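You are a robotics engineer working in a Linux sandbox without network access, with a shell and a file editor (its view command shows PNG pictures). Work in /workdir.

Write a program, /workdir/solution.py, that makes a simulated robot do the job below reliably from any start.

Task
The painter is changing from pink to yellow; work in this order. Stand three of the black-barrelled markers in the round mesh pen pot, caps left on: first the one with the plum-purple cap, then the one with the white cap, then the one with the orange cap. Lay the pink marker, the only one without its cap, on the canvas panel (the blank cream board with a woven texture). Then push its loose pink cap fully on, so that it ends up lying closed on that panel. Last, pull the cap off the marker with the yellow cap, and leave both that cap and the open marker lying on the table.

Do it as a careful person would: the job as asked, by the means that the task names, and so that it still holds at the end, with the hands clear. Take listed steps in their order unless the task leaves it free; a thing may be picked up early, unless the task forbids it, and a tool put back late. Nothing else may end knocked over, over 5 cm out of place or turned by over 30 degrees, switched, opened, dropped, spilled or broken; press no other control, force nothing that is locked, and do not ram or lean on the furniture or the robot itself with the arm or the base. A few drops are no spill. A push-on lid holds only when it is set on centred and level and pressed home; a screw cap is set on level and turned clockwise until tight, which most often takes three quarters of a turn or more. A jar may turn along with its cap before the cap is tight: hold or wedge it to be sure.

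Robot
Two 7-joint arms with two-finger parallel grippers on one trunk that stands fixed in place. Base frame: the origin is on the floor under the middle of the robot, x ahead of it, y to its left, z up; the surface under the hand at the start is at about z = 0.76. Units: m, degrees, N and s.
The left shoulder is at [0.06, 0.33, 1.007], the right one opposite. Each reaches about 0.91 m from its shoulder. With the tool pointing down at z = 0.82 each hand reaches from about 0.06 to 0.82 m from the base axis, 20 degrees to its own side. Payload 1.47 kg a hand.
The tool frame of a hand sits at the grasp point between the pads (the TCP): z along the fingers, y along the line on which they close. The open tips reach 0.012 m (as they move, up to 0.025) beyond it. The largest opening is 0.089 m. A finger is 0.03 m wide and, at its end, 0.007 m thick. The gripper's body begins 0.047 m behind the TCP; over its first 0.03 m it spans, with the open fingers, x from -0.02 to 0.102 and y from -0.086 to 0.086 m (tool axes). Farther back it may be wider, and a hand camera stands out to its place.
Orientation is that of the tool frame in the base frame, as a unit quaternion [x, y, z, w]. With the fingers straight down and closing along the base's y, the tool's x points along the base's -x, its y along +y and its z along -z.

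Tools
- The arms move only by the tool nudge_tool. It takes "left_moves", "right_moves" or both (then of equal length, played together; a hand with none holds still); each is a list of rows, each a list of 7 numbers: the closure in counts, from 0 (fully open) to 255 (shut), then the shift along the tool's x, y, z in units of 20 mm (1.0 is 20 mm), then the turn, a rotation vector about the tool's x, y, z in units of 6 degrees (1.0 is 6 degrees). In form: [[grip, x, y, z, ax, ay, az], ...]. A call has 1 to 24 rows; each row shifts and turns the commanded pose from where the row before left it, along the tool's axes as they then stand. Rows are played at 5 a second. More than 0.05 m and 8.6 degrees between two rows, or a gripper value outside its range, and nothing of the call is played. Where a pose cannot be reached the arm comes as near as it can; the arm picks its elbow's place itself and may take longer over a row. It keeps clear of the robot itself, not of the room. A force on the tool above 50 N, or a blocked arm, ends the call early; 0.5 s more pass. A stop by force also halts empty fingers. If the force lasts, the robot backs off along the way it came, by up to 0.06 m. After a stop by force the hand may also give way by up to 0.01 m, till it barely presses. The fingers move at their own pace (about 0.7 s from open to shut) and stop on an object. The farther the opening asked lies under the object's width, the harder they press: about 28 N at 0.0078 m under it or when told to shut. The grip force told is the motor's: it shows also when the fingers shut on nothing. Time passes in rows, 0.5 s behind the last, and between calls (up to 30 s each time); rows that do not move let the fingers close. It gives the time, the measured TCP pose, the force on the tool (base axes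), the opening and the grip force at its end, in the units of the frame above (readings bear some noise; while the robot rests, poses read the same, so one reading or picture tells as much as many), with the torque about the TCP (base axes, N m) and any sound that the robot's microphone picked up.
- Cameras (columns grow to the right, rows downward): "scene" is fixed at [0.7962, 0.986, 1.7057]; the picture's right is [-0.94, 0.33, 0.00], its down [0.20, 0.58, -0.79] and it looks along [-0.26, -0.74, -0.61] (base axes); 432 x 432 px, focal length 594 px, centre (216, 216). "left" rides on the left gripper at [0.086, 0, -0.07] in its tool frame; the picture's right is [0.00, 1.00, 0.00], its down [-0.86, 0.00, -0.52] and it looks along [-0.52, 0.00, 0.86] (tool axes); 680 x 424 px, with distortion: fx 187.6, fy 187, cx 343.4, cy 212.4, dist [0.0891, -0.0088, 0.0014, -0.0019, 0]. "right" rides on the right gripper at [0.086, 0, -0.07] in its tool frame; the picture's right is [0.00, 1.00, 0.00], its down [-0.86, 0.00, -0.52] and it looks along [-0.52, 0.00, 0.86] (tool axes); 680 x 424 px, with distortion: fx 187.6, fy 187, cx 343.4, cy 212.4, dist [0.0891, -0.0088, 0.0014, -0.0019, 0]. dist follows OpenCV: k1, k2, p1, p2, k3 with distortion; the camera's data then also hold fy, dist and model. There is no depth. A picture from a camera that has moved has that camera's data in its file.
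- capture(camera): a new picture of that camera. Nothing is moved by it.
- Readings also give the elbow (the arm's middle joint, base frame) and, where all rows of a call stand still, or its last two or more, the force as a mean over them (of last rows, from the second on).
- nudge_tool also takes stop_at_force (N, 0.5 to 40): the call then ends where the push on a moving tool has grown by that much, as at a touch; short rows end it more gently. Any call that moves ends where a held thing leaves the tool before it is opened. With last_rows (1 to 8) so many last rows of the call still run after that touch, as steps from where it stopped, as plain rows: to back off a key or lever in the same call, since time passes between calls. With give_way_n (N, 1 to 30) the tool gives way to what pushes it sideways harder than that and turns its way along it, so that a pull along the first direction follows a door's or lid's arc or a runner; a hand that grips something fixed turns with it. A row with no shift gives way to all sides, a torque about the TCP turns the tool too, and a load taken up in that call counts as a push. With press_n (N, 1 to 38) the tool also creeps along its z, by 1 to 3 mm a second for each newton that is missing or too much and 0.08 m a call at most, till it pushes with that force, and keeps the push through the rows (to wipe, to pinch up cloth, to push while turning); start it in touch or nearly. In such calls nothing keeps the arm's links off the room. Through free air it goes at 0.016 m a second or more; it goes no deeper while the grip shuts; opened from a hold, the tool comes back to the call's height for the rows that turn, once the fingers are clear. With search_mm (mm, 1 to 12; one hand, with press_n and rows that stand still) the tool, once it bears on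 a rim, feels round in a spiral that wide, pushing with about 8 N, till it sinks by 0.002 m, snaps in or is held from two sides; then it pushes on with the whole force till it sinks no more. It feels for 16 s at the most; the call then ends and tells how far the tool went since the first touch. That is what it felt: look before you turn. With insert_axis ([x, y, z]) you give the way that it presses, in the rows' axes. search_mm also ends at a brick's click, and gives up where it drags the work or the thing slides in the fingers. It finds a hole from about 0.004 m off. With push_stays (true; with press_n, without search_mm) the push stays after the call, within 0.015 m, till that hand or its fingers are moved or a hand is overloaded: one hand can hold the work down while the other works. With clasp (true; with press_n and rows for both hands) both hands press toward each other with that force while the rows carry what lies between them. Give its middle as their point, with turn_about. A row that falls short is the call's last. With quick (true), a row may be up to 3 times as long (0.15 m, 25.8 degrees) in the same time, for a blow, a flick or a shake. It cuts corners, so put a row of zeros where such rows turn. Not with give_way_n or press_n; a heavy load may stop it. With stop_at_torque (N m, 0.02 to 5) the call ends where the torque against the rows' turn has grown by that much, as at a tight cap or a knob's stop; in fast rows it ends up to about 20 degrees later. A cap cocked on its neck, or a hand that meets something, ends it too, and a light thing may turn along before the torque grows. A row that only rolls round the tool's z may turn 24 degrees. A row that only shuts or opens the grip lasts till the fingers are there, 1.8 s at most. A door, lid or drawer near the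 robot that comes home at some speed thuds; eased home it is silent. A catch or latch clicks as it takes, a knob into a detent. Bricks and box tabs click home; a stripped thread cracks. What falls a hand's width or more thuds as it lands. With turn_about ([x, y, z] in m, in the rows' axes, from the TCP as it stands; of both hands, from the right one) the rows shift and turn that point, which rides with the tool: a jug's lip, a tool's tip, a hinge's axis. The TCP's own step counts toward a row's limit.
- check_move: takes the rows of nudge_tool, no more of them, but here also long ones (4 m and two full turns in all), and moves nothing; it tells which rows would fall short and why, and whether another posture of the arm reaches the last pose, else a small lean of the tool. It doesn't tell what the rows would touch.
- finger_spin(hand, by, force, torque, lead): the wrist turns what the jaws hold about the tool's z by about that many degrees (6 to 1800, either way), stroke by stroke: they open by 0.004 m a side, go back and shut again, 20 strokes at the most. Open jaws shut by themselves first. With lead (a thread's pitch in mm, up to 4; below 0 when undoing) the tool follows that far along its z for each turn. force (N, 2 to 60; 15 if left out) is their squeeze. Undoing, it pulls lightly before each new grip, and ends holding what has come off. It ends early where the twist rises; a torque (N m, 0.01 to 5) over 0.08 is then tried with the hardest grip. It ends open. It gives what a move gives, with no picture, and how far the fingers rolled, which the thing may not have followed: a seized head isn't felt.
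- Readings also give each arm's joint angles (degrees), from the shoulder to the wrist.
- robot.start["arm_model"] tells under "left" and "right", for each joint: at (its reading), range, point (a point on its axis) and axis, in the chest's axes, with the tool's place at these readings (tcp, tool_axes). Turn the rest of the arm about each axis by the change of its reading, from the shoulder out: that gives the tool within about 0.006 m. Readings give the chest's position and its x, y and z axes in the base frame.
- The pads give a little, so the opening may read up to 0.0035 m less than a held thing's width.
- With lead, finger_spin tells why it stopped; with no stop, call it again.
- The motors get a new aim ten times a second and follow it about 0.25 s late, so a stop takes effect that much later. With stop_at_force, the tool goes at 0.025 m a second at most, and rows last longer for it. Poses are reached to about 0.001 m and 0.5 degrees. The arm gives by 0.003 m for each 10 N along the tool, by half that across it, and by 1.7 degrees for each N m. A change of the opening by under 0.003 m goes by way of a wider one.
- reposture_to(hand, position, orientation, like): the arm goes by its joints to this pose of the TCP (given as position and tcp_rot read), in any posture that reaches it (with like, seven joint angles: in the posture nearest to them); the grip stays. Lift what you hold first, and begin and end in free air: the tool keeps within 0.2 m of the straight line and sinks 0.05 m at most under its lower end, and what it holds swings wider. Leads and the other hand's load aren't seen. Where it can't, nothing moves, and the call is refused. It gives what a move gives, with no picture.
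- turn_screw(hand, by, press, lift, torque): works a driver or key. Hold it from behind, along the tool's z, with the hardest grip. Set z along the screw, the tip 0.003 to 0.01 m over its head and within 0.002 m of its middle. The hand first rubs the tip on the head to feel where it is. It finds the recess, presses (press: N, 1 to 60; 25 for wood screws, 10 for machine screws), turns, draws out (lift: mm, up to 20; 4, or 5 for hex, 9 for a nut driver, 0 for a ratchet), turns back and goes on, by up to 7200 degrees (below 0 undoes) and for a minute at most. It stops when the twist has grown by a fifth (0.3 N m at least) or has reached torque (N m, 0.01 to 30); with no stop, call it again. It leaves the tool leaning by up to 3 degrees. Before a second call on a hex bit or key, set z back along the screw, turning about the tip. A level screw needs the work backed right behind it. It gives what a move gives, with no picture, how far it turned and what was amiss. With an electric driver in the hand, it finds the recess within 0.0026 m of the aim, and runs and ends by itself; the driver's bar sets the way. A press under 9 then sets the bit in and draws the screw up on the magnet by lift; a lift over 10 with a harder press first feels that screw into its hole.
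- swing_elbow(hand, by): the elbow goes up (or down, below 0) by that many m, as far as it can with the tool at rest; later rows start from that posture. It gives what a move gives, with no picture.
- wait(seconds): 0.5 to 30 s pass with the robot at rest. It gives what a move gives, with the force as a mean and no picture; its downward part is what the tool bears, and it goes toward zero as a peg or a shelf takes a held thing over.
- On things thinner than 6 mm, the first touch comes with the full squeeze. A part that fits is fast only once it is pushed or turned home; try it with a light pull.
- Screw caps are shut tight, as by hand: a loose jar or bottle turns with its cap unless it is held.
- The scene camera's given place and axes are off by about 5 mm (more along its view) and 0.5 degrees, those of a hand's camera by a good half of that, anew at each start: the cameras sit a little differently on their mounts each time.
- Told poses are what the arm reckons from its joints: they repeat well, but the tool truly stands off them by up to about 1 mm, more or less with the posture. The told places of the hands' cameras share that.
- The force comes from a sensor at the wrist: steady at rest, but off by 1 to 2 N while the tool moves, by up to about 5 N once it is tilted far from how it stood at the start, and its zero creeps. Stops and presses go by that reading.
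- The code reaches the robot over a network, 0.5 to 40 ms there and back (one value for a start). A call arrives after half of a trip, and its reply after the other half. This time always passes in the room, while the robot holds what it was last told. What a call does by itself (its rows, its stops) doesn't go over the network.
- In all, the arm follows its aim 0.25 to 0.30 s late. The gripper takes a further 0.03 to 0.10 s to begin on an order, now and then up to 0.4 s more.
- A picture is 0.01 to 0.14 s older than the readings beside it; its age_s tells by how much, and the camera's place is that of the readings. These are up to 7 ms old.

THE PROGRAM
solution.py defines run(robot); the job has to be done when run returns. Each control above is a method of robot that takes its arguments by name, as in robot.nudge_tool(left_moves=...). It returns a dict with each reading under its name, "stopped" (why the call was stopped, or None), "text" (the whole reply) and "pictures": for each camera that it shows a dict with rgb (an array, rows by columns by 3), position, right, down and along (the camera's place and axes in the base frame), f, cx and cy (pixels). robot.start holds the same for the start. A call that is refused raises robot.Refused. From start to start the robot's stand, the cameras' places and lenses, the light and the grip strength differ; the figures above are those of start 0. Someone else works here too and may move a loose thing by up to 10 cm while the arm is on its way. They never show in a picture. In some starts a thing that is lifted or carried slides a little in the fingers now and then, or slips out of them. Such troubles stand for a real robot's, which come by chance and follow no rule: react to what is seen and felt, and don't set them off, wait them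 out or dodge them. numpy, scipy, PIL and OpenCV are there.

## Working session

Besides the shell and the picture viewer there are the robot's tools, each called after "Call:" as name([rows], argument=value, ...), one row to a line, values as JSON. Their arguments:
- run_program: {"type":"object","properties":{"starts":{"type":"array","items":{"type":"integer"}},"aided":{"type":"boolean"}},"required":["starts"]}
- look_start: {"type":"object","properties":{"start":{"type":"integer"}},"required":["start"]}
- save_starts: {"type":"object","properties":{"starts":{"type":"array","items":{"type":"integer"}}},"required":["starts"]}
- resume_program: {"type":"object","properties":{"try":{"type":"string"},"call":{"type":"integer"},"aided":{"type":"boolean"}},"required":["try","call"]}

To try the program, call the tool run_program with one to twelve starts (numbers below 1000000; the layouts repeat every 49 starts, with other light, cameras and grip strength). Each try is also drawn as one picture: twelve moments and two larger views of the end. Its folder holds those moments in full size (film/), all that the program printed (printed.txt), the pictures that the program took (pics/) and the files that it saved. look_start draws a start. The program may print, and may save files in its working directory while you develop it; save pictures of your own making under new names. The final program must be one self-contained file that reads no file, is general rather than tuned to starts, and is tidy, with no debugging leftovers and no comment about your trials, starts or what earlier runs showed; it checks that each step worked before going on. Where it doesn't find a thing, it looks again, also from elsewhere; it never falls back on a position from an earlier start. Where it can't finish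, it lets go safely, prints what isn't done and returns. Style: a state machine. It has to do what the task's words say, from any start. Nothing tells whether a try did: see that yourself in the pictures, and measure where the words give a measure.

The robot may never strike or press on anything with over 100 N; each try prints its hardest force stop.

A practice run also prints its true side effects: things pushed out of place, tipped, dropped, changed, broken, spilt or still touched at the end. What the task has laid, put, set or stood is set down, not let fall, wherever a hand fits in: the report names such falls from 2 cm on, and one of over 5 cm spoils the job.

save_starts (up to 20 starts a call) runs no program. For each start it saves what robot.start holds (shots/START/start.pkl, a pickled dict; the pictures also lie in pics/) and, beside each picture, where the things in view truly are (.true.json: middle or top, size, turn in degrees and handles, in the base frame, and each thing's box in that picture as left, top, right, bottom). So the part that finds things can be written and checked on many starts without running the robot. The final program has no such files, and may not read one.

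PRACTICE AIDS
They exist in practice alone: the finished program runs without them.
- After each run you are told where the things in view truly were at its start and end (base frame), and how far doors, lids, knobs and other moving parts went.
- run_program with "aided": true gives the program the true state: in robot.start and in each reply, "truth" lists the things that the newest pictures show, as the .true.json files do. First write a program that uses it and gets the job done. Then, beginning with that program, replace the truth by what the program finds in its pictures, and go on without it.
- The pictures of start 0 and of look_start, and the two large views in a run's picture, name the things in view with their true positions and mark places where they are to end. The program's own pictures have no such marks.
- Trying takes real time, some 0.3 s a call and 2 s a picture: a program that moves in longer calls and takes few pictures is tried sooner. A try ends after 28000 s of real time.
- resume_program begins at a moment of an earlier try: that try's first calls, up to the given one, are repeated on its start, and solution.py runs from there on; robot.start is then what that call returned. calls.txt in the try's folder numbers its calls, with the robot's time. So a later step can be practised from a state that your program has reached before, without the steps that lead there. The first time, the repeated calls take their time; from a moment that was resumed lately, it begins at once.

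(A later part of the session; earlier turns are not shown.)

```bash
cd /workdir; cat src/c_move.py src/d_plan.py
```

```text
# --------------------------------------------------------------------- moving

class Setback(Exception):
    """A step did not work out; the state machine lets go, looks again and retries."""


class Shortfall(Setback):
    """An arm could not reach a pose."""


class Lost(Setback):
    """A thing is nowhere to be seen."""


@dataclass(frozen=True)
class Pose:
    """A tool pose.  The camera is on the side opposite the yaw; a lean tips the wrist towards the yaw."""
    position: np.ndarray
    yaw: float
    lean: float = 0.0

    @property
    def axes(self):
        (c, s, _), (cl, sl, _) = direction(self.yaw), direction(self.lean)
        return np.array([[-c * cl, -s, -c * sl], [-s * cl, c, -s * sl], [sl, 0, -cl]])

    def shifted(self, shift):
        return replace(self, position=self.position + shift)

    def gap(self, other):
        """The distance from another pose, with a degree of turn counted as two millimetres."""
        turn = math.hypot(wrap(self.yaw - other.yaw), self.lean - other.lean)
        return np.linalg.norm(self.position - other.position) + 0.002 * turn

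    def no_lower_than(self, z):
        return self.shifted(max(z - self.position[2], 0) * UP)


def placing(tool_point, place, yaw, lean):
    """The pose that brings a point of the tool frame to a place in the room."""
    pose = Pose(np.asarray(place, float), yaw, lean)
    return pose.shifted(-pose.axes @ tool_point)


class Arms:
    """The robot's two arms, moved along straight lines between poses."""

    def __init__(self, robot):
        self.robot, self.reading = robot, robot.start
        self.grips = {hand: 0.0 for hand in HANDS}
        self.heard = ""
        chest = np.array(robot.start["chest position"])
        self.shoulders = {hand: chest + SHOULDER * [1, SIDES[hand], 1] for hand in HANDS}

    def frame(self, hand):
        return np.array(self.reading[f"{hand}_position"]), Rotation.from_quat(self.reading[f"{hand}_tcp_rot"])

    def pose(self, hand):
        position, turn = self.frame(hand)
        axes = turn.as_matrix()
        return Pose(position, bearing(axes[:, 1]) - 90, bearing([-axes[2, 2], axes[2, 0]]))

    def opening(self, hand):
        return self.reading[f"{hand}_opening"]

    def twist(self, hand, pose):
        """The yaw from the arm's own direction; the wrist turns from about 0 to 360 and no farther."""
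        return (pose.yaw - bearing(pose.position - self.shoulders[hand])) % 360

    def spare_reach(self, hand, pose):
        """How much farther the arm could stretch at a pose; negative where it cannot take the pose."""
        along = pose.axes[:, 2]
        wrist = pose.position - WRIST_LENGTH * along - self.shoulders[hand]
        stretch = math.hypot(wrist @ along, np.linalg.norm(np.cross(wrist, along)) - WRIST_OFFSET)
        return min(ARM_LENGTH - stretch, np.linalg.norm(wrist[:2]) - 0.24)

    def path(self, hand, goals, step):
        """Poses from here on straight lines by way of the goals, at most a step and 7 degrees apart."""
        poses = [self.pose(hand)]
        roll = 180 + SIDES[hand] * self.reading[f"{hand}_joint angles"][6]
        twist = roll + wrap(self.twist(hand, poses[0]) - roll)
        for goal in goals:
            start, change = poses[-1], self.twist(hand, goal) - twist
            if abs(wrap(goal.yaw - start.yaw)) < 10 and abs(twist + wrap(change) - 180) < 190:
                change = wrap(change)
            twist += change
            turn, tip = change + wrap(goal.yaw - start.yaw - change), goal.lean - start.lean
            shift = goal.position - start.position
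            count = max(1, math.ceil(np.linalg.norm(shift) / step), math.ceil(math.hypot(turn, tip) / 7))
            poses += [Pose(start.position + part * shift, start.yaw + part * turn, start.lean + part * tip)
                      for part in np.arange(1, count + 1) / count]
        return poses[1:]

    def rows(self, hand, poses):
        position, turn = self.frame(hand)
        rows = []
        for pose in poses:
            then = Rotation.from_matrix(pose.axes)
            shift, twist = turn.inv().apply(pose.position - position), (turn.inv() * then).as_rotvec(degrees=True)
            rows.append([self.grips[hand], *(shift / 0.02).tolist(), *(twist / 6).tolist()])
            position, turn = pose.position, then
        return rows

    def take_reading(self, reply):
        self.reading = reply
        self.heard += f" {reply.get('heard') or ''}"

    def play(self, hand, poses, **options):
        """Plays a path and comes to rest.  Gives the part of it that the arm could not reach."""
        poses = poses + poses[-1:] * 2
        for first in range(0, len(poses), 24):
            part = poses[first:first + 24]
            self.take_reading(self.robot.nudge_tool(**{f"{hand}_moves": self.rows(hand, part)}, **options))
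            if self.reading["stopped"]:
                break
            if "out of reach" in self.reading["text"]:
                gaps = [pose.gap(self.pose(hand)) for pose in part]
                if gaps[-1] > 0.003:
                    return poses[first + int(np.argmin(gaps)):]
        return []

    def follow(self, hand, goals, step, **options):
        """Follows a path, raising the elbow where the arm falls short.  Tells why the hand was stopped, if it was."""
        rest = self.play(hand, self.path(hand, goals, step), **options)
        if rest:
            self.take_reading(self.robot.swing_elbow(hand=hand, by=0.15))
            rest = self.play(hand, self.path(hand, rest, step), **options)
        if rest and rest[-1].gap(self.pose(hand)) > 0.008:
            raise Shortfall(f"the {hand} arm fell short")
        stopped = self.reading["stopped"]
        if stopped:
            self.wait()
        return stopped

    def is_twisted(self, hand):
        """Whether the upper arm has rolled so far that the elbow is no longer on top."""
        return abs(self.reading[f"{hand}_joint angles"][2]) > 35

    def reposture(self, hand, pose):
        """Takes a pose by the joints, with the elbow on top."""
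        side = SIDES[hand]
        like = [-side * bearing(pose.position - self.shoulders[hand]), 20, 0, 100, 0, 70,
                side * (self.twist(hand, pose) - 180)]
        self.take_reading(self.robot.reposture_to(
            hand=hand, position=pose.position.tolist(), orientation=Rotation.from_matrix(pose.axes).as_quat().tolist(),
            like=np.clip(like, -170, 170).tolist()))
        if self.reading["stopped"]:
            raise Setback(f"the {hand} arm was stopped: {self.reading['stopped']}")

    def wait(self, seconds=0.5):
        self.take_reading(self.robot.wait(seconds=seconds))

    def move(self, hand, *goals, step=0.035):
        """Goes through free air by way of the goals."""
        stopped = self.follow(hand, goals, step)
        if stopped:
            raise Setback(f"the {hand} arm was stopped: {stopped}")

    def shift(self, hand, shift, step=0.035):
        self.move(hand, self.pose(hand).shifted(shift), step=step)

    def feel(self, hand, goal, force, step=0.0015):
        """Goes slowly towards the goal; tells whether something stopped the hand."""
        return bool(self.follow(hand, [goal], step, stop_at_force=force))

    def aim_fingers(self, hand, opening):
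        """Sets the opening that the fingers take during the next move."""
        self.grips[hand] = float(np.clip(255 * (1 - opening / FULL_OPENING), 0, 255))

    def set_fingers(self, hand, opening):
        self.aim_fingers(hand, opening)
        self.take_reading(self.robot.nudge_tool(**{f"{hand}_moves": [[self.grips[hand]] + [0.0] * 6] * 2}))
        return self.opening(hand)


def pad_point(lean, depth):
    """Where, in the tool frame, the pads bear on a level rod when they reach a depth below its axis."""
    if abs(lean) < 1:
        return np.array([0, 0, FINGER_TIP - depth])
    sine, cosine = abs(math.sin(math.radians(lean))), math.cos(math.radians(lean))
    run = min(2 * FINGER_HALF_WIDTH, depth / sine)
    return np.array([-np.sign(lean) * (FINGER_HALF_WIDTH - run / 2), 0, FINGER_TIP - (depth - run * sine / 2) / cosine])


# ------------------------------------------------------------------- planning

PLUM, WHITE, ORANGE, YELLOW, PINK = (Kind(paint, "capped") for paint in ("plum", "white", "orange", "yellow", "pink"))
OPEN_PINK, PINK_CAP = Kind("pink", "open"), Kind("pink", "cap")
OPEN_YELLOW, YELLOW_CAP = Kind("yellow", "open"), Kind("yellow", "cap")
ANY_MARKER = Kind(None, "capped")


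class Table:
    """What is known of the table and of the things on it."""

    def __init__(self):
        self.height = TABLE_HEIGHT
        self.views = []
        self.pot = self.panel = self.panel_heading = self.near_edge = None
        self.rods = {}
        self.markers = []
        self.lookalikes = {}
        self.tall = np.zeros((0, 3))

    @property
    def cruise(self):
        """A height at which the tool passes over everything."""
        return self.height + 0.18

    def on_panel(self, point, margin=0.0):
        offset = point - self.panel
        return all(abs(offset @ direction(self.panel_heading + turn)) < size / 2 - margin
                   for turn, size in zip((0, 90), PANEL_SIZE))

    def lying(self, kind, centre, heading, score=1.0):
        """A rod at rest on the table or on the panel."""
        rise = (BARREL_RADIUS + 0.0005 if kind.form == "capped" else kind.radius)
        rise += PANEL_THICKNESS if self.on_panel(centre) else 0
        return Rod(kind, at_height(centre, self.height + rise), direction(heading), score)

    def search(self, views, grid, kind, guess=None):
        """The lying rods of a kind that the views show, the likeliest first."""
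        rods = find_rods(views, grid, self.height + CAP_RADIUS, kind, 0.3 if kind is ANY_MARKER else 0.1)
        rods = rods if kind is ANY_MARKER else rods[:6] + [guess] * (guess is not None)
        rods = [examine(views, self.lying(kind, rod.centre, rod.heading)) for rod in rods]
        return best_distinct([rod for rod in rods if rod.score > 0.3], Rod.overlaps)

    def find(self, views, grid, kind):
        """The rod of a kind, or None.  Less proof is needed where it was last seen; lookalikes do not count."""
        last = self.rods.get(kind)

        def merit(rod):
            if any(rod.matches(other, 0.008, 10) for other in self.lookalikes.get(kind, [])):
                return 0.0
            return rod.score + 0.3 * (last is not None and flat_distance(rod.centre, last.centre) < 0.015)

        best = max(self.search(views, grid, kind, last), key=merit, default=None)
        return best if best is not None and merit(best) > 0.6 else None

    def read_fixtures(self):
        """Finds the pot and the panel in the survey, as far as it shows them."""
        pot, strength = find_pot(self.views, Grid.between(*WORK_AREA, 0.0015), self.height)
        if strength > 0.35:
            self.pot = pot
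        panel, heading, score = find_panel(self.views, Grid.between(*WORK_AREA, 0.002), self.height)
        if score > 0.7:
            self.panel, self.panel_heading = panel, heading

    def read_surroundings(self, far_views):
        """Finds the tall things besides the pot, and how near to the robot there surely is table."""
        tall = find_tall_things(self.views + far_views, Grid.between(*WORK_AREA, 0.012), self.height)
        self.tall = tall[flat_distance(tall, self.pot) > POT_RADIUS + 0.04]
        self.near_edge = min(self.pot[0] - POT_RADIUS, self.panel[0] - PANEL_SIZE[1] / 2) - 0.04

    def read_rods(self, kinds):
        """Finds the markers in the survey, and notes which of them are not the ones to be handled."""
        grid = Grid.between(*WORK_AREA, 0.001)
        self.markers = self.search(self.views, grid, ANY_MARKER)
        found = [rod for kind in kinds if (rod := self.find(self.views, grid, kind)) is not None]
        others = [other for other in self.markers if not any(map(other.overlaps, found))]
        for rod in found:
            self.rods[rod.kind] = rod
            self.lookalikes.setdefault(rod.kind, others if len(found) == len(kinds) else [])

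    def note_markers(self, view, grid):
        """Updates where markers of any colour lie, as these may be in the fingers' way."""
        def is_gone(old):
            in_view = level_strip(view, old, np.linspace(TAIL, CAP_END, 12), np.array([-0.008, 0.008]))[1].all()
            return in_view and sharpen(view, old).score < 0.2

        found = self.search([view], grid, ANY_MARKER)
        self.markers = found + [old for old in self.markers if old.score > 0.5 and not is_gone(old) and not any(
            old.overlaps(new) or old.matches(new, 0.012, 10) for new in found)]

    def forget(self, rod):
        self.rods.pop(rod.kind, None)
        self.markers = [other for other in self.markers if not other.overlaps(rod)]

    def room_beside(self, rod, first, last):
        """The free width from a rod's axis to its neighbours on its left and right, between two stations."""
        rooms = np.full(2, 0.04)
        loose = [other for other in self.rods.values() if other.kind.form != "capped"]
        for other in self.markers + loose:
            if other.kind == rod.kind or other.overlaps(rod):
                continue
            stations = np.arange(*other.kind.span, 0.001)
            radii = np.where((stations > MOUTH) & (other.kind.form == "capped"), CAP_RADIUS, other.kind.radius)
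            offsets = other.at(stations) - rod.centre
            along, aside = offsets @ rod.axis, offsets @ np.cross(UP, rod.axis)
            spread = radii * np.linalg.norm(np.cross(rod.axis, other.axis))
            beside = (along + spread > first) & (along - spread < last)
            for index, sign in enumerate((1, -1)):
                rooms[index] = (sign * aside - radii)[beside & (sign * aside > 0)].min(initial=rooms[index])
        return rooms

    def obstacles(self):
        """Points on top of the tall things, the pot with markers leaning out of it included."""
        ring = direction(np.arange(0.0, 360, 20))
        return np.vstack([self.tall, self.pot + (POT_RADIUS + 0.002) * ring + POT_HEIGHT * UP,
                          self.pot + (POT_RADIUS + 0.015) * ring + 0.125 * UP])

    def clearance(self, pose):
        """How far the hand and its camera stay from everything tall."""
        offsets = (pose.position + HAND_SPHERES[:, :3] @ pose.axes.T)[:, None] - self.obstacles()
        offsets[..., 2] = offsets[..., 2].clip(0)
        return (np.linalg.norm(offsets, axis=-1).min(1) - HAND_SPHERES[:, 3]).min()

    def free_room(self, grid, ignoring):
        """For each cell, the distance to anything that is not bare table."""
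        image, seen = top_view(self.views, grid, self.height)
        taken = cv2.morphologyEx((~bare_table(image) | ~seen).astype(np.uint8), cv2.MORPH_CLOSE, grid.disc(0.004))
        _, labels, stats, _ = cv2.connectedComponentsWithStats(taken)
        taken = (taken > 0) & (stats[:, cv2.CC_STAT_AREA] * grid.step ** 2 > 0.012 ** 2)[labels]
        points = grid.points(self.height)
        for rod in self.markers + [rod for rod in self.rods.values() if rod.kind != ignoring]:
            taken |= rod.distance(points) < CAP_RADIUS
        for turn in (-1, 0, 1):
            middle = self.panel + turn * 0.025 * direction(self.panel_heading)
            taken |= flat_distance(points, middle) < PANEL_SIZE[1] / 2
        taken |= (flat_distance(points, self.pot) < POT_RADIUS) | (points[..., 0] < self.near_edge)
        free = np.pad(~taken, 1).astype(np.uint8)
        return grid.step * cv2.distanceTransform(free, cv2.DIST_L2, 5)[1:-1, 1:-1]

    def bare_spots(self, kind, near, heading, extra=0.0):
        """Places on bare table for a rod, with extra room in front; roomy ones near the given pose come first."""
        grid = Grid.between(*WORK_AREA, 0.002)
        room = self.free_room(grid, kind)
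        centres = Grid.between(*WORK_AREA, 0.02).points(self.height).reshape(-1, 3)
        headings = np.arange(0.0, 360, 15)
        stations = np.linspace(kind.span[0], kind.span[1] + extra, 12)
        points = centres[:, None, None] + stations[:, None] * direction(headings)[:, None]
        rooms = grid.read(room, points).min(2)
        merit = (rooms.clip(0, 0.06) + 0.2 * flat_distance(points, self.pot).min(2).clip(0, 0.2)
                 - 0.08 * flat_distance(centres, near)[:, None] - 0.00005 * np.abs(wrap(headings - heading)))
        for index in np.argsort(-merit, axis=None):
            cell, turn = np.unravel_index(index, merit.shape)
            if rooms[cell, turn] > 0.025:
                yield self.lying(kind, centres[cell], headings[turn])

    def panel_spots(self, kind):
        """Places for a marker across the middle of the panel, the straightest first."""
        for slant in (0, 15, -15, 30, -30, 50, -50, 70, -70, 90):
            for heading in sorted(self.panel_heading + slant + np.array([0, 180]), key=lambda a: abs(wrap(a - 90))):
                yield self.lying(kind, self.panel - (TAIL + CAP_END) / 2 * direction(heading), heading)


@dataclass(frozen=True)
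class Grasp:
    """A way to hold a lying rod, with the camera on the side of its tail unless flipped."""
    hand: str
    station: float
    lean: float
    flipped: bool = False

    def pose(self, rod, depth=0.005):
        """The tool's pose with the finger tips at that depth under the rod's axis."""
        return placing(pad_point(self.lean, depth), rod.at(self.station), rod.heading + 180 * self.flipped, self.lean)

    def radius(self, kind):
        return CAP_RADIUS if self.station > MOUTH else kind.radius


def all_grasps(kind):
    stations = [0.0] if kind.form == "cap" else [-0.052, -0.04, -0.02, 0.0, 0.02] + [0.052] * (kind.form == "capped")
    return [Grasp(hand, station, lean, flipped) for hand in HANDS for station in stations
            for lean in (0, -10, -20, 15, 30, 45) for flipped in (False, True)]


def rolling_grasps(kind):
    return [grasp for grasp in all_grasps(kind) if -0.03 < grasp.station < 0.01]


def other_hand(hand):
    return HANDS[1 - HANDS.index(hand)]


def holder_grasp(hand):
    """For work with both hands, which lean away from each other: the hand on the barrel."""
    return Grasp(hand, -0.02, -15)


def helper_grasp(hand):
    """The hand on the cap of a marker that the other hand holds."""
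    return Grasp(hand, 0.053, -15, flipped=True)


@dataclass
class Hold:
    """A rod in a hand, in the tool frame."""
    grasp: Grasp
    rod: Rod

    @classmethod
    def of(cls, grasp, rod, pose):
        """Closed fingers bring a rod into the plane between them."""
        centre, axis = (vector @ pose.axes * [1, 0, 1] for vector in (rod.centre - pose.position, rod.axis))
        return cls(grasp, Rod(rod.kind, centre, unit(axis)))

    def rod_at(self, pose):
        return Rod(self.rod.kind, pose.position + pose.axes @ self.rod.centre, pose.axes @ self.rod.axis)

    @property
    def station(self):
        return (pad_point(self.grasp.lean, 0.005) - self.rod.centre) @ self.rod.axis

    def pose_for(self, rod, lying=True):
        """The tool pose that brings the held rod to the given one, leaning no more than the table allows."""
        yaw = rod.heading + 180 * self.grasp.flipped
        lean = wrap(bearing(-self.rod.axis[::2]) - bearing([rod.axis @ direction(yaw), rod.axis[2]]))
        lean = np.clip(lean, -24, 50) if lying else lean
        return placing(self.rod.at(self.station), rod.at(self.station), yaw, lean)


class Planner:
    """Chooses grasps and places that the arms reach and that the hands have room for."""

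    def __init__(self, arms, table):
        self.arms, self.table = arms, table

    def ease(self, hand, pose):
        """How comfortably a hand takes a pose, coming from above; minus infinity if it cannot."""
        spare = min(self.arms.spare_reach(hand, pose.no_lower_than(z)) for z in (0, self.table.cruise))
        twist = abs(self.arms.twist(hand, pose) - 180)
        if spare < 0.008 or twist > 174 or (clearance := self.table.clearance(pose)) < 0.003:
            return -math.inf
        return ramp(spare, 0, 0.05) + ramp(clearance, 0, 0.04) - 0.7 * ramp(twist, 130, 174)

    def finger_rooms(self, rod, grasp):
        """The room on the left and right of a rod that is left over when the fingers close on it."""
        span = grasp.station - FINGER_HALF_WIDTH - 0.001, grasp.station + FINGER_HALF_WIDTH + 0.001
        return self.table.room_beside(rod, *span) - grasp.radius(rod.kind) - FINGER_THICKNESS

    def best_grasp(self, rod, grasps, least_room=0.0045):
        """The best of the grasps that can be made on a lying rod, or None."""
        best, best_merit = None, -math.inf
        for grasp in grasps:
            ease = self.ease(grasp.hand, grasp.pose(rod))
            if ease > -math.inf and (room := self.finger_rooms(rod, grasp).min()) > least_room:
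                merit = (ease + 1.5 * ramp(room, 0.002, 0.01) - abs(grasp.lean) / 70 - 6 * abs(grasp.station)
                         - 0.1 * grasp.flipped)
                best, best_merit = (grasp, merit) if merit > best_merit else (best, best_merit)
        return best

    def reaching(self, spot, grasps, least=-math.inf):
        """Those of the grasps that can be made at a free spot."""
        return [grasp for grasp in grasps if self.ease(grasp.hand, grasp.pose(spot)) > least]

    def holder_at(self, spot, least=-math.inf):
        """The hand to hold a marker's barrel at a spot while the other works its cap, or None."""
        holder = "right" if spot.axis[1] > 0 else "left"
        drawn_back = replace(spot, centre=spot.at(PULL))
        fits = (abs(spot.axis[1]) > 0.6 and self.reaching(spot, [holder_grasp(holder)], least)
                and all(self.reaching(place, [helper_grasp(other_hand(holder))], least) for place in (spot, drawn_back)))
        return holder if fits else None

    def potting_yaw(self, last=None):
        """The way that markers are to lean in the pot, and the hands that can stand them so."""
        def merit(hand, yaw):
            pose = Pose(self.table.pot + 0.26 * UP, yaw, POTTING_GRASP_LEAN + POTTING_TILT - 90)
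            spare, twist = self.arms.spare_reach(hand, pose), abs(self.arms.twist(hand, pose) - 180)
            return (spare > 0.02 and twist < 140) * (1 + ramp(spare, 0, 0.08) - ramp(twist, 100, 140) / 2)

        yaw = max(np.arange(0.0, 360, 10), key=lambda yaw: sum(merit(hand, yaw) for hand in HANDS) + 0.5 * (yaw == last))
        return yaw, [hand for hand in HANDS if merit(hand, yaw)]

    def viewpoint(self, point, hands=HANDS, yaw=None, height=0.27, lean=10):
        """A hand and its pose to look down on a point, turning as little as need be unless a yaw is given."""
        options = []
        for hand in hands:
            now = self.arms.pose(hand)
            for turn in np.arange(-180.0, 180, 15) if yaw is None else (0, 15, -15, 30, -30):
                pose = placing(CAMERA_PLACE, at_height(point, self.table.height + height),
                               (now.yaw if yaw is None else yaw) + turn, lean)
                ease = self.ease(hand, pose)
                if ease > -math.inf:
                    swing = abs(self.arms.twist(hand, pose) - self.arms.twist(hand, now))
                    cost = swing / 300 + abs(turn) / 100 + 2 * flat_distance(now.position, pose.position)
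                    options.append((ease - cost, hand, pose))
        return max(options, key=lambda option: option[0])[1:] if options else None
```

```bash
cd /workdir; cat src/e_hands.py; cat dev/hook.py
```

```text
# ------------------------------------------------------- looking and handling

class Worker:
    """Looks for things, picks them up and puts them down."""

    def __init__(self, robot):
        self.robot, self.arms, self.table = robot, Arms(robot), Table()
        self.planner = Planner(self.arms, self.table)
        self.mounts = {hand: np.zeros(6) for hand in HANDS}
        self.holds = {}
        self.loose = [PLUM, WHITE, ORANGE, YELLOW, OPEN_PINK, PINK_CAP]
        self.spoilt = set()
        self.mouth_known = False
        self.surveys = 0

    # Getting about.

    def pace(self, hand):
        return 0.025 if hand in self.holds else 0.04

    def untwist(self, hand):
        """Brings the elbow back on top, if it has drifted and the hand has room to sway."""
        pose = self.arms.pose(hand)
        roomy = self.table.pot is None or self.table.clearance(pose.shifted(-0.03 * UP)) > 0.015
        if self.arms.is_twisted(hand) and pose.position[2] > self.table.cruise - 0.01 and roomy:
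            try:
                self.arms.reposture(hand, pose)
            except self.robot.Refused:
                self.arms.take_reading(self.robot.swing_elbow(hand=hand, by=0.15))

    def cross(self, hand, goal):
        """Rises over everything on the table, and goes to a goal up there."""
        via = [self.arms.pose(hand).no_lower_than(self.table.cruise)]
        if self.arms.is_twisted(hand):
            self.arms.move(hand, via.pop(), step=self.pace(hand))
            self.untwist(hand)
        try:
            self.arms.move(hand, *via, goal, step=self.pace(hand))
        except Shortfall:
            self.arms.move(hand, self.arms.pose(hand).no_lower_than(self.table.cruise + 0.06), step=self.pace(hand))
            self.arms.reposture(hand, goal.no_lower_than(self.table.cruise + 0.06))
            self.arms.move(hand, goal, step=self.pace(hand))
        self.untwist(hand)

    def park(self, hand):
        now = self.arms.pose(hand)
        place = np.array([0.38, 0.46 * SIDES[hand], self.table.cruise + 0.07])
        if np.linalg.norm(now.position - place) > 0.02:
            yaw = bearing(place - self.arms.shoulders[hand]) + np.clip(self.arms.twist(hand, now), 30, 330)
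            self.cross(hand, Pose(place, yaw, 0.0))

    def travel(self, hand, goal, alone=True):
        """Goes to the goal over everything on the table, with the other arm out of the way."""
        if alone:
            self.park(other_hand(hand))
        now = self.arms.pose(hand)
        if flat_distance(now.position, goal.position) > 0.05 or abs(wrap(now.yaw - goal.yaw)) > 20:
            self.cross(hand, goal.no_lower_than(self.table.cruise))
            if goal.position[2] >= self.table.cruise:
                return
        self.arms.move(hand, goal, step=self.pace(hand))

    # Looking.

    def look(self, hand):
        picture = self.robot.capture(camera=hand)["pictures"][hand]
        return View(picture, self.mounts[hand], self.arms.opening(hand)).balance(self.table.height)

    def look_from(self, hand, pose):
        if hand not in self.holds:
            self.arms.aim_fingers(hand, FULL_OPENING)
        self.travel(hand, pose)
        return self.look(hand)

    def viewpoint(self, point, **how):
        """Where to look down on a point from, with the hand that holds a marker if there is one."""
        hands = [hand for hand, hold in self.holds.items() if hold.rod.kind.form != "cap"]
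        return self.planner.viewpoint(point, hands or [hand for hand in HANDS if hand not in self.holds], **how)

    def look_down_on(self, point, **how):
        viewpoint = self.viewpoint(point, **how)
        if viewpoint is None:
            raise Setback("no hand can get a view of the place")
        return self.look_from(*viewpoint)

    def look_around(self, hand, place):
        """Pictures in four directions from one place, and two more with the hand leaning."""
        turns = [(30, 0, 0), (120, 0, 0), (210, 0, 0), (300, 0, 0), (270, 30, -0.02), (90, 30, 0.03)]
        outward = bearing(place - self.arms.shoulders[hand])
        return [self.look_from(hand, Pose(place + rise * UP, outward + SIDES[hand] * twist, lean))
                for twist, lean, rise in turns]

    def survey_places(self):
        """Where the hands look around from; each survey is made from elsewhere."""
        x, y = SURVEY_PLACES[self.surveys % len(SURVEY_PLACES)]
        self.surveys += 1
        return {hand: np.array([x, SIDES[hand] * y, self.table.cruise]) for hand in HANDS}

    def calibrate_cameras(self):
        """Surveys the table, and learns its height and how the hand cameras sit on their mounts."""
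        table, places = self.table, self.survey_places()
        views = {hand: self.look_around(hand, places[hand]) for hand in HANDS}
        table.views = views["left"] + views["right"]

        def solve(doubt):
            fits = [calibrate(views[hand], places[hand], table.height, doubt) for hand in HANDS]
            if None in fits:
                raise Setback("the pictures show too little to calibrate the cameras")
            self.mounts = {hand: mount for hand, (mount, _) in zip(HANDS, fits)}
            return float(np.mean([height for _, height in fits]))

        table.height = solve(0.01)
        table.read_fixtures()
        if table.pot is None or table.panel is None:
            raise Setback("the pot and the panel are not both in sight")
        table.read_surroundings([View(self.robot.start["pictures"][hand], self.mounts[hand]) for hand in HANDS])
        table.height = self.touch_table("right")
        solve(1e-5)
        table.read_rods(self.loose)

    def touch_table(self, hand):
        """The table's height, felt with the finger tips."""
        grasp = Grasp(hand, 0.0, 0)
        spot = self.free_spot(PINK_CAP, self.arms.pose(hand).position, self.arms.pose(hand).yaw,
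                              lambda spot: self.planner.reaching(spot, [grasp], 1.0))
        level = Pose(at_height(spot.centre, self.table.height + FINGER_TIP), spot.heading)
        self.arms.aim_fingers(hand, 0.01)
        self.travel(hand, level.shifted(0.012 * UP))
        touched = self.arms.feel(hand, level.shifted(-0.012 * UP), 2)
        height = self.arms.pose(hand).position[2] - FINGER_TIP
        self.arms.shift(hand, 0.03 * UP)
        if not touched or abs(height - self.table.height) > 0.008:
            raise Setback("the table is not at the height at which it was seen")
        return height

    def survey(self):
        """Looks the whole table over anew, with empty hands."""
        self.let_go()
        places = self.survey_places()
        self.table.views = [view for hand in HANDS for view in self.look_around(hand, places[hand])]
        self.table.read_fixtures()
        self.table.read_rods(self.loose)
        self.mouth_known = False

    def known(self, kind):
        """Where a rod lies; if that is in doubt, it is looked for first."""
        rod = self.table.rods.get(kind)
        return rod if rod is not None and rod.score > 0 else self.look_for(kind)

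    def sight(self, view, kind):
        """Finds a rod anew near where it was last seen; None if the picture does not show it."""
        old = self.table.rods[kind]
        rod = self.table.find([view], Grid.around(old.centre, 0.19, 0.001), kind)
        if rod is None:
            return None
        if kind.form == "cap":
            rod = replace(rod, axis=rod.axis * math.copysign(1, rod.axis @ old.axis))
            self.mouth_known &= rod.matches(old, 0.015, 20)
        self.table.forget(old)
        self.table.note_markers(view, Grid.around(rod.centre, 0.17, 0.001))
        self.table.rods[kind] = rod
        return rod

    def look_for(self, kind):
        """Finds a rod from above where it was last seen, if need be from two directions, or else anywhere."""
        last = self.table.rods.get(kind)
        for yaw in () if last is None else (None, last.heading + 90):
            viewpoint = self.viewpoint(last.centre, yaw=yaw)
            if viewpoint is not None and (rod := self.sight(self.look_from(*viewpoint), kind)) is not None:
                return rod
        self.table.rods.pop(kind, None)
        if self.holds:
            raise Setback(f"the {kind} is no longer where it was")
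        self.survey()
        if kind not in self.table.rods:
            raise Lost(f"the {kind} is not in sight")
        return self.table.rods[kind]

    def find_mouth(self, kind):
        """Looks at the ends of a loose cap, and points its axis at the dark, open one."""
        cap, brightness = self.known(kind), {1: MOUTH_BRIGHTNESS, -1: MOUTH_BRIGHTNESS}
        for end in brightness:
            viewpoint = self.viewpoint(cap.at(end * 0.085), yaw=bearing(-end * cap.axis), height=0.13, lean=0)
            if viewpoint is not None:
                view = self.look_from(*viewpoint)
                if not (self.sight(view, kind) or self.look_for(kind)).matches(cap, 0.015, 20):
                    return
                brightness[end] = end_brightness(view, self.known(kind), end)
        cap = self.known(kind)
        self.table.rods[kind] = replace(cap, axis=cap.axis * min(brightness, key=brightness.get))
        self.mouth_known = True

    def look_at_panel(self):
        """Finds the panel again, following it if it has been moved.  Gives the last picture."""
        table = self.table
        for _ in range(4):
            view = self.look_down_on(table.panel)
            centre, heading, score = find_panel([view], Grid.around(table.panel, 0.24, 0.002), table.height)
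            if score < 0.4:
                break
            still = flat_distance(centre, table.panel) < 0.012
            table.panel, table.panel_heading = centre, heading
            if still and score > 0.55:
                return view
        raise Setback("the panel is no longer where it was")

    def sight_pot(self, views):
        """Finds the pot again; tells how far it is from where it was, or infinity if the views do not show it."""
        centre, strength = find_pot(views, Grid.around(self.table.pot, 0.17, 0.001), self.table.height)
        if strength < 0.35:
            return math.inf
        distance, self.table.pot = flat_distance(centre, self.table.pot), centre
        return distance

    def stand_in_pot(self, kinds):
        """Those of the markers that two pictures from above show standing in the pot."""
        for _ in range(3):
            views = [self.look_down_on(self.table.pot + [0, aside, 0], height=0.3) for aside in (0.02, -0.02)]
            if self.sight_pot(views) < 0.03:
                return [kind for kind in kinds if fit_standing(views, kind, self.table.pot).score > 0.35]
        raise Setback("the pot is no longer where it was")

    def check_hold(self, hand):
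        if self.arms.opening(hand) < 0.008:
            raise Setback(f"the {self.holds[hand].rod.kind} has slipped out of the fingers")

    def sight_held(self, hand, view):
        """Notes how a marker that is held at its cap sits in the fingers; tells whether the picture shows that."""
        self.check_hold(hand)
        hold, pose = self.holds[hand], self.arms.pose(hand)
        rod = fit_held(view, hold.rod_at(pose), hold.station, pose.axes[:, 1])
        if rod.score > 0.2:
            self.holds[hand] = Hold.of(hold.grasp, rod, pose)
        return rod.score > 0.2

    # Picking up.

    def hover(self, kind, wishes, anyhow):
        """Hovers over a rod until a look from there bears out a grasp: a wished one, else anyhow any."""
        for _ in range(12):
            if kind == PINK_CAP and not self.mouth_known:
                self.find_mouth(kind)
                continue
            rod = self.known(kind)
            choices = [[grasp for grasp in grasps if (kind, grasp) not in self.spoilt]
                       for grasps in (wishes, all_grasps(kind) * anyhow)]
            grasp = self.planner.best_grasp(rod, choices[0]) or self.planner.best_grasp(rod, choices[1])
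            crowded = grasp is None
            if crowded:
                grasp = self.planner.best_grasp(rod, rolling_grasps(kind) * anyhow, least_room=-math.inf)
            if grasp is None:
                raise Setback(f"no hand can get at the {kind}")
            self.arms.aim_fingers(grasp.hand, 0.065)
            self.travel(grasp.hand, grasp.pose(rod).shifted(HOVER * UP))
            view = self.look(grasp.hand)
            seen = self.sight(view, kind)
            if seen is None:
                self.look_for(kind)
            elif seen.matches(rod, 0.012, 8):
                if crowded:
                    self.roll_aside(seen, grasp)
                elif self.planner.best_grasp(seen, [grasp], least_room=0.003):
                    return grasp, seen, view
        raise Setback(f"no grasp on the {kind} was borne out")

    def roll_aside(self, rod, grasp):
        """Rolls a rod away from its nearest neighbour under the shut finger tips."""
        left, right = self.table.room_beside(rod, *rod.kind.span)
        away = np.cross(UP, rod.axis) * (1 if left > right else -1)
        top = grasp.pose(rod, 0.0001).shifted(rod.kind.radius * UP - 0.0035 * away)
        self.arms.aim_fingers(grasp.hand, 0.0)
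        self.arms.move(grasp.hand, top.shifted(0.007 * UP), step=0.007)
        if self.arms.feel(grasp.hand, top.shifted(-0.003 * UP), 1.5, step=0.001):
            self.arms.shift(grasp.hand, 0.015 * away - 0.0005 * UP, step=0.002)
            self.table.forget(rod)
            self.table.rods[rod.kind] = replace(rod, centre=rod.centre + 0.0075 * away)
        self.arms.shift(grasp.hand, 0.015 * UP, step=0.004)

    def close_on(self, rod, grasp, view):
        """Lowers the fingers around a lying rod and shuts them.  Over paper they stay high, lest they pinch it."""
        hand, side = grasp.hand, np.cross(UP, rod.axis)
        beside, seen = level_strip(view, rod, grasp.station + np.arange(-0.018, 0.0181, 0.002),
                             np.r_[-0.022:-0.01:0.002, 0.011:0.023:0.002], -rod.kind.radius)
        tip_height = self.table.height + 0.0013
        if self.table.on_panel(rod.at(grasp.station)):
            tip_height += PANEL_THICKNESS
        elif (seen & ~bare_table(beside)).mean() > 0.08:
            rod, tip_height = replace(rod, centre=rod.centre + 0.001 * UP), self.table.height + 0.0038
        rooms = self.planner.finger_rooms(rod, grasp)
        widths = rooms if rooms.min() < 0.007 else self.table.room_beside(rod, *rod.kind.span).clip(0, 0.016)
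        bias = np.clip((widths[0] - widths[1]) / 4, -0.001, 0.001)
        radius = grasp.radius(rod.kind)
        pose = grasp.pose(rod, rod.centre[2] - tip_height).shifted(bias * side)
        self.arms.aim_fingers(hand, 2 * (radius + np.clip(rooms.min() / 2, 0.002, 0.004) + abs(bias)))
        self.arms.move(hand, pose.shifted(0.017 * UP), step=0.006)
        self.arms.feel(hand, pose, 2.5, step=0.002)
        self.spoilt.add((rod.kind, grasp))
        if tip_height + self.arms.pose(hand).position[2] - pose.position[2] > rod.centre[2] - 0.0015:
            raise Setback(f"the fingers did not get down beside the {rod.kind}")
        if not -0.0015 < self.arms.set_fingers(hand, 0.0) - 2 * radius < 0.002:
            self.spoilt.discard((rod.kind, grasp))
            raise Setback(f"the fingers did not close on the {rod.kind}")
        self.spoilt = {(kind, spoilt) for kind, spoilt in self.spoilt if kind != rod.kind}
        self.holds[hand] = Hold.of(grasp, rod, self.arms.pose(hand))
        self.table.forget(rod)
        return bias * side

    def pick_up(self, kind, wishes):
        """Lifts a rod with one of the wished grasps, first laying it where one can be made.  Gives the hand."""
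        for _ in range(3):
            grasp, rod, view = self.hover(kind, wishes, anyhow=True)
            away = self.close_on(rod, grasp, view)
            low = self.arms.pose(grasp.hand)
            self.arms.move(grasp.hand, *(low.shifted(2 * away + rise * UP) for rise in (0.002, 0.015)), step=0.004)
            self.check_hold(grasp.hand)
            if grasp in wishes:
                return grasp.hand
            self.put_down(grasp.hand, self.free_spot(kind, rod.centre, rod.heading, lambda spot: (
                self.planner.reaching(spot, [grasp], 1.2) and self.planner.reaching(spot, wishes, 1.8))))
        raise Setback(f"the {kind} could not be taken as needed")

    # Putting down.

    def free_spot(self, kind, near, heading, suits, extra=0.0):
        spot = next(filter(suits, self.table.bare_spots(kind, near, heading, extra)), None)
        if spot is None:
            raise Setback(f"there is no free place for the {kind}")
        return spot

    def put_down(self, hand, spot):
        pose = self.holds[hand].pose_for(spot)
        self.travel(hand, pose.shifted(HOVER * UP))
        self.arms.move(hand, pose.shifted(0.007 * UP), step=0.012)
        self.set_down_here(hand)

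    def set_down_here(self, hand):
        """Lowers the held rod until it lies, lets go of it and lifts the hand off."""
        self.check_hold(hand)
        rod = self.holds[hand].rod_at(self.arms.pose(hand))
        spot = self.table.lying(rod.kind, rod.centre, rod.heading)
        low = self.holds[hand].pose_for(spot)
        self.arms.feel(hand, low.shifted(-0.005 * UP), 1.5, step=0.001)
        if self.arms.pose(hand).position[2] > low.position[2] + 0.004:
            self.arms.feel(hand, low, 5)
        self.table.rods[rod.kind] = spot
        self.release(hand)

    def release(self, hand):
        """Opens the fingers only a little, so that nothing rolls away, and draws them back."""
        self.holds.pop(hand, None)
        self.arms.set_fingers(hand, max(self.arms.opening(hand), 0.012) + 0.005)
        self.arms.wait()
        self.arms.shift(hand, 0.025 * UP, step=0.006)

    def let_go(self):
        """Sets down whatever the hands still hold, and frees them."""
        def is_high(hand):
            return self.arms.pose(hand).position[2] > self.table.height + 0.06

        self.arms.wait()
        for hand in sorted(HANDS, key=lambda hand: (is_high(hand), hand in self.holds)):
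            pose, hold = self.arms.pose(hand), self.holds.get(hand)
            rod = None if hold is None else hold.rod_at(pose)
            if rod is not None and self.arms.opening(hand) < 0.008:
                self.table.rods[rod.kind] = self.table.lying(rod.kind, rod.centre, rod.heading, score=0.0)
                del self.holds[hand]
            if hand not in self.holds:
                if not is_high(hand):
                    self.release(hand)
            elif rod.at(np.array(rod.kind.span))[:, 2].max() < self.table.height + 0.04:
                self.set_down_here(hand)
            else:
                if rod.axis[2] > 0.4:
                    self.arms.move(hand, pose.no_lower_than(self.table.cruise + 0.09), step=0.02)
                    self.park(hand)
                self.put_down(hand, self.free_spot(rod.kind, pose.position, rod.heading, partial(
                    self.planner.reaching, grasps=[hold.grasp], least=1.5)))


# ---- development hook
import time as _time, pickle as _pickle, functools as _ft, builtins as _b
_LOG = open('log.txt', 'w'); _T = [0.0]; _TRUTH = {}; _VIEWS = []
def say(*a):
    _LOG.write('%6.1f ' % _T[0] + ' '.join(str(x) for x in a) + '\n'); _LOG.flush()
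def print(*a):
    say('PRINT', *a); _b.print('%.0f' % _T[0], *[str(x)[:150] for x in a])
def _f(x):
    if isinstance(x, Rod):
        s = '<%s %s h%.1f e%.1f s%.2f' % (x.kind, np.round(x.centre * 1e3, 1).tolist(), x.heading, math.degrees(math.asin(np.clip(x.axis[2], -1, 1))), x.score)
        n = ('%s marker cap' if x.kind.form == 'cap' else '%s paint marker') % x.kind.paint
        if n in _TRUTH:
            d = (x.centre - _TRUTH[n]['centre']) * 1e3; a = direction(x.heading)
            s += ' err(%.1f %.1f %.1f) tilt%s' % (d @ a, d @ np.cross(UP, a), d[2], _TRUTH[n].get('tilt'))
        return s + '>'
    if isinstance(x, Pose): return '[%s y%.0f l%.0f]' % (np.round(x.position * 1e3, 1).tolist(), x.yaw, x.lean)
    if isinstance(x, Grasp): return 'G(%s %.0f %d%s)' % (x.hand, x.station * 1e3, x.lean, ' flip' * x.flipped)
    if isinstance(x, View): return 'view'
    if isinstance(x, np.ndarray): return str(np.round(x, 4).tolist()) if x.size < 8 else 'array%s' % (x.shape,)
    if isinstance(x, (list, tuple)): return '(%s)' % ', '.join(_f(y) for y in x) if len(x) < 5 else '(%d items)' % len(x)
    if isinstance(x, float): return '%.4f' % x
    if callable(x) or isinstance(x, Grid): return '.'
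    return str(x)
def _trace(owner, names, enter=False, args=True):
    for name in names.split():
        fn = owner[name] if isinstance(owner, dict) else getattr(owner, name)
        def w(*a, _fn=fn, _n=name, **k):
            shown = [_f(x) for x in (a if isinstance(owner, dict) else a[1:])] if args else []
            if enter: say('>', _n, *shown)
            r = _fn(*a, **k)
            if not enter: say('  ', _n, *[s for s in shown if s not in ('.', 'view', '(view)')], '->', _f(r))
            return r
        if isinstance(owner, dict): owner[name] = w
        else: setattr(owner, name, w)
_trace(Job, 'pot_marker lower_into_pot lay_pink cap_pink leave_pink fetch_yellow uncap_yellow leave_yellow inspect', True)
_trace(Worker, 'roll_aside close_on put_down set_down_here let_go survey look_for find_mouth', True)
_trace(Worker, 'touch_table'); _trace(Table, 'find', args=False); _trace(Planner, 'finger_rooms' * 0 + 'potting_yaw')
_trace(globals(), 'find_pot find_panel fit_standing fit_held end_brightness calibrate', args=False)
_trace(Arms, 'set_fingers')
_rep = Arms.reposture
def _rep2(s, hand, pose):
    a = s.reading[hand + '_joint angles']; _rep(s, hand, pose); say('   reposture', hand, _f(pose), np.round(a).astype(int).tolist(), np.round(s.reading[hand + '_joint angles']).astype(int).tolist(), '%.4f' % s.pose(hand).gap(pose))
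Arms.reposture = _rep2
_feel = Arms.feel
def _feel2(s, hand, goal, force, step=0.0015):
    r = _feel(s, hand, goal, force, step); say('   feel', hand, force, r, _f(s.pose(hand)), 'left', np.round((goal.position - s.pose(hand).position) * 1e3, 1).tolist(), s.reading[hand + '_ft_force']); return r
Arms.feel = _feel2
_close = Worker.close_on
def _close2(s, rod, grasp, view):
    say('   rooms', _f(s.planner.finger_rooms(rod, grasp)), _f(s.table.room_beside(rod, *rod.kind.span))); return _close(s, rod, grasp, view)
Worker.close_on = _close2
class _Spy:
    def __init__(s, r): s._r = r; s.start = r.start; s.Refused = r.Refused; s.n = 0; s.last = r.start
    def __getattr__(s, n):
        def f(**k):
            s.n += 1
            try: r = getattr(s._r, n)(**k)
            except s.Refused as e: say('REFUSED', n, str(e)[:200]); raise
            if n == 'capture':
                t = r.get('truth') or []; t = t['things'] if isinstance(t, dict) else t
                _TRUTH.clear(); _TRUTH.update({x['name']: x for x in t if 'centre' in x})
                h = k['camera']; say('   pic', s.n, h)
                _VIEWS.append(dict(n=s.n, hand=h, pic={a: b for a, b in r['pictures'][h].items() if a != 'rgb'}, truth=dict(_TRUTH), mount=_JOB[0].mounts.get(h), reading={a: b for a, b in s.last.items() if a.startswith(('left', 'right'))}))
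                _pickle.dump(_VIEWS, open('views.pkl', 'wb'))
            elif n != 'check_move':
                _T[0] = r['time_s']; s.last = r
                for l in r['text'].split('\n'):
                    if not l.startswith(('left_', 'right_', 'chest', 'time_s')) and 'joints allow' not in l and 'as much as was asked' not in l: say('      >>', s.n, l[:200])
            return r
        return f
_JOB = []
def run(robot):
    job = Job(_Spy(robot)); _JOB.append(job); job.run()
```

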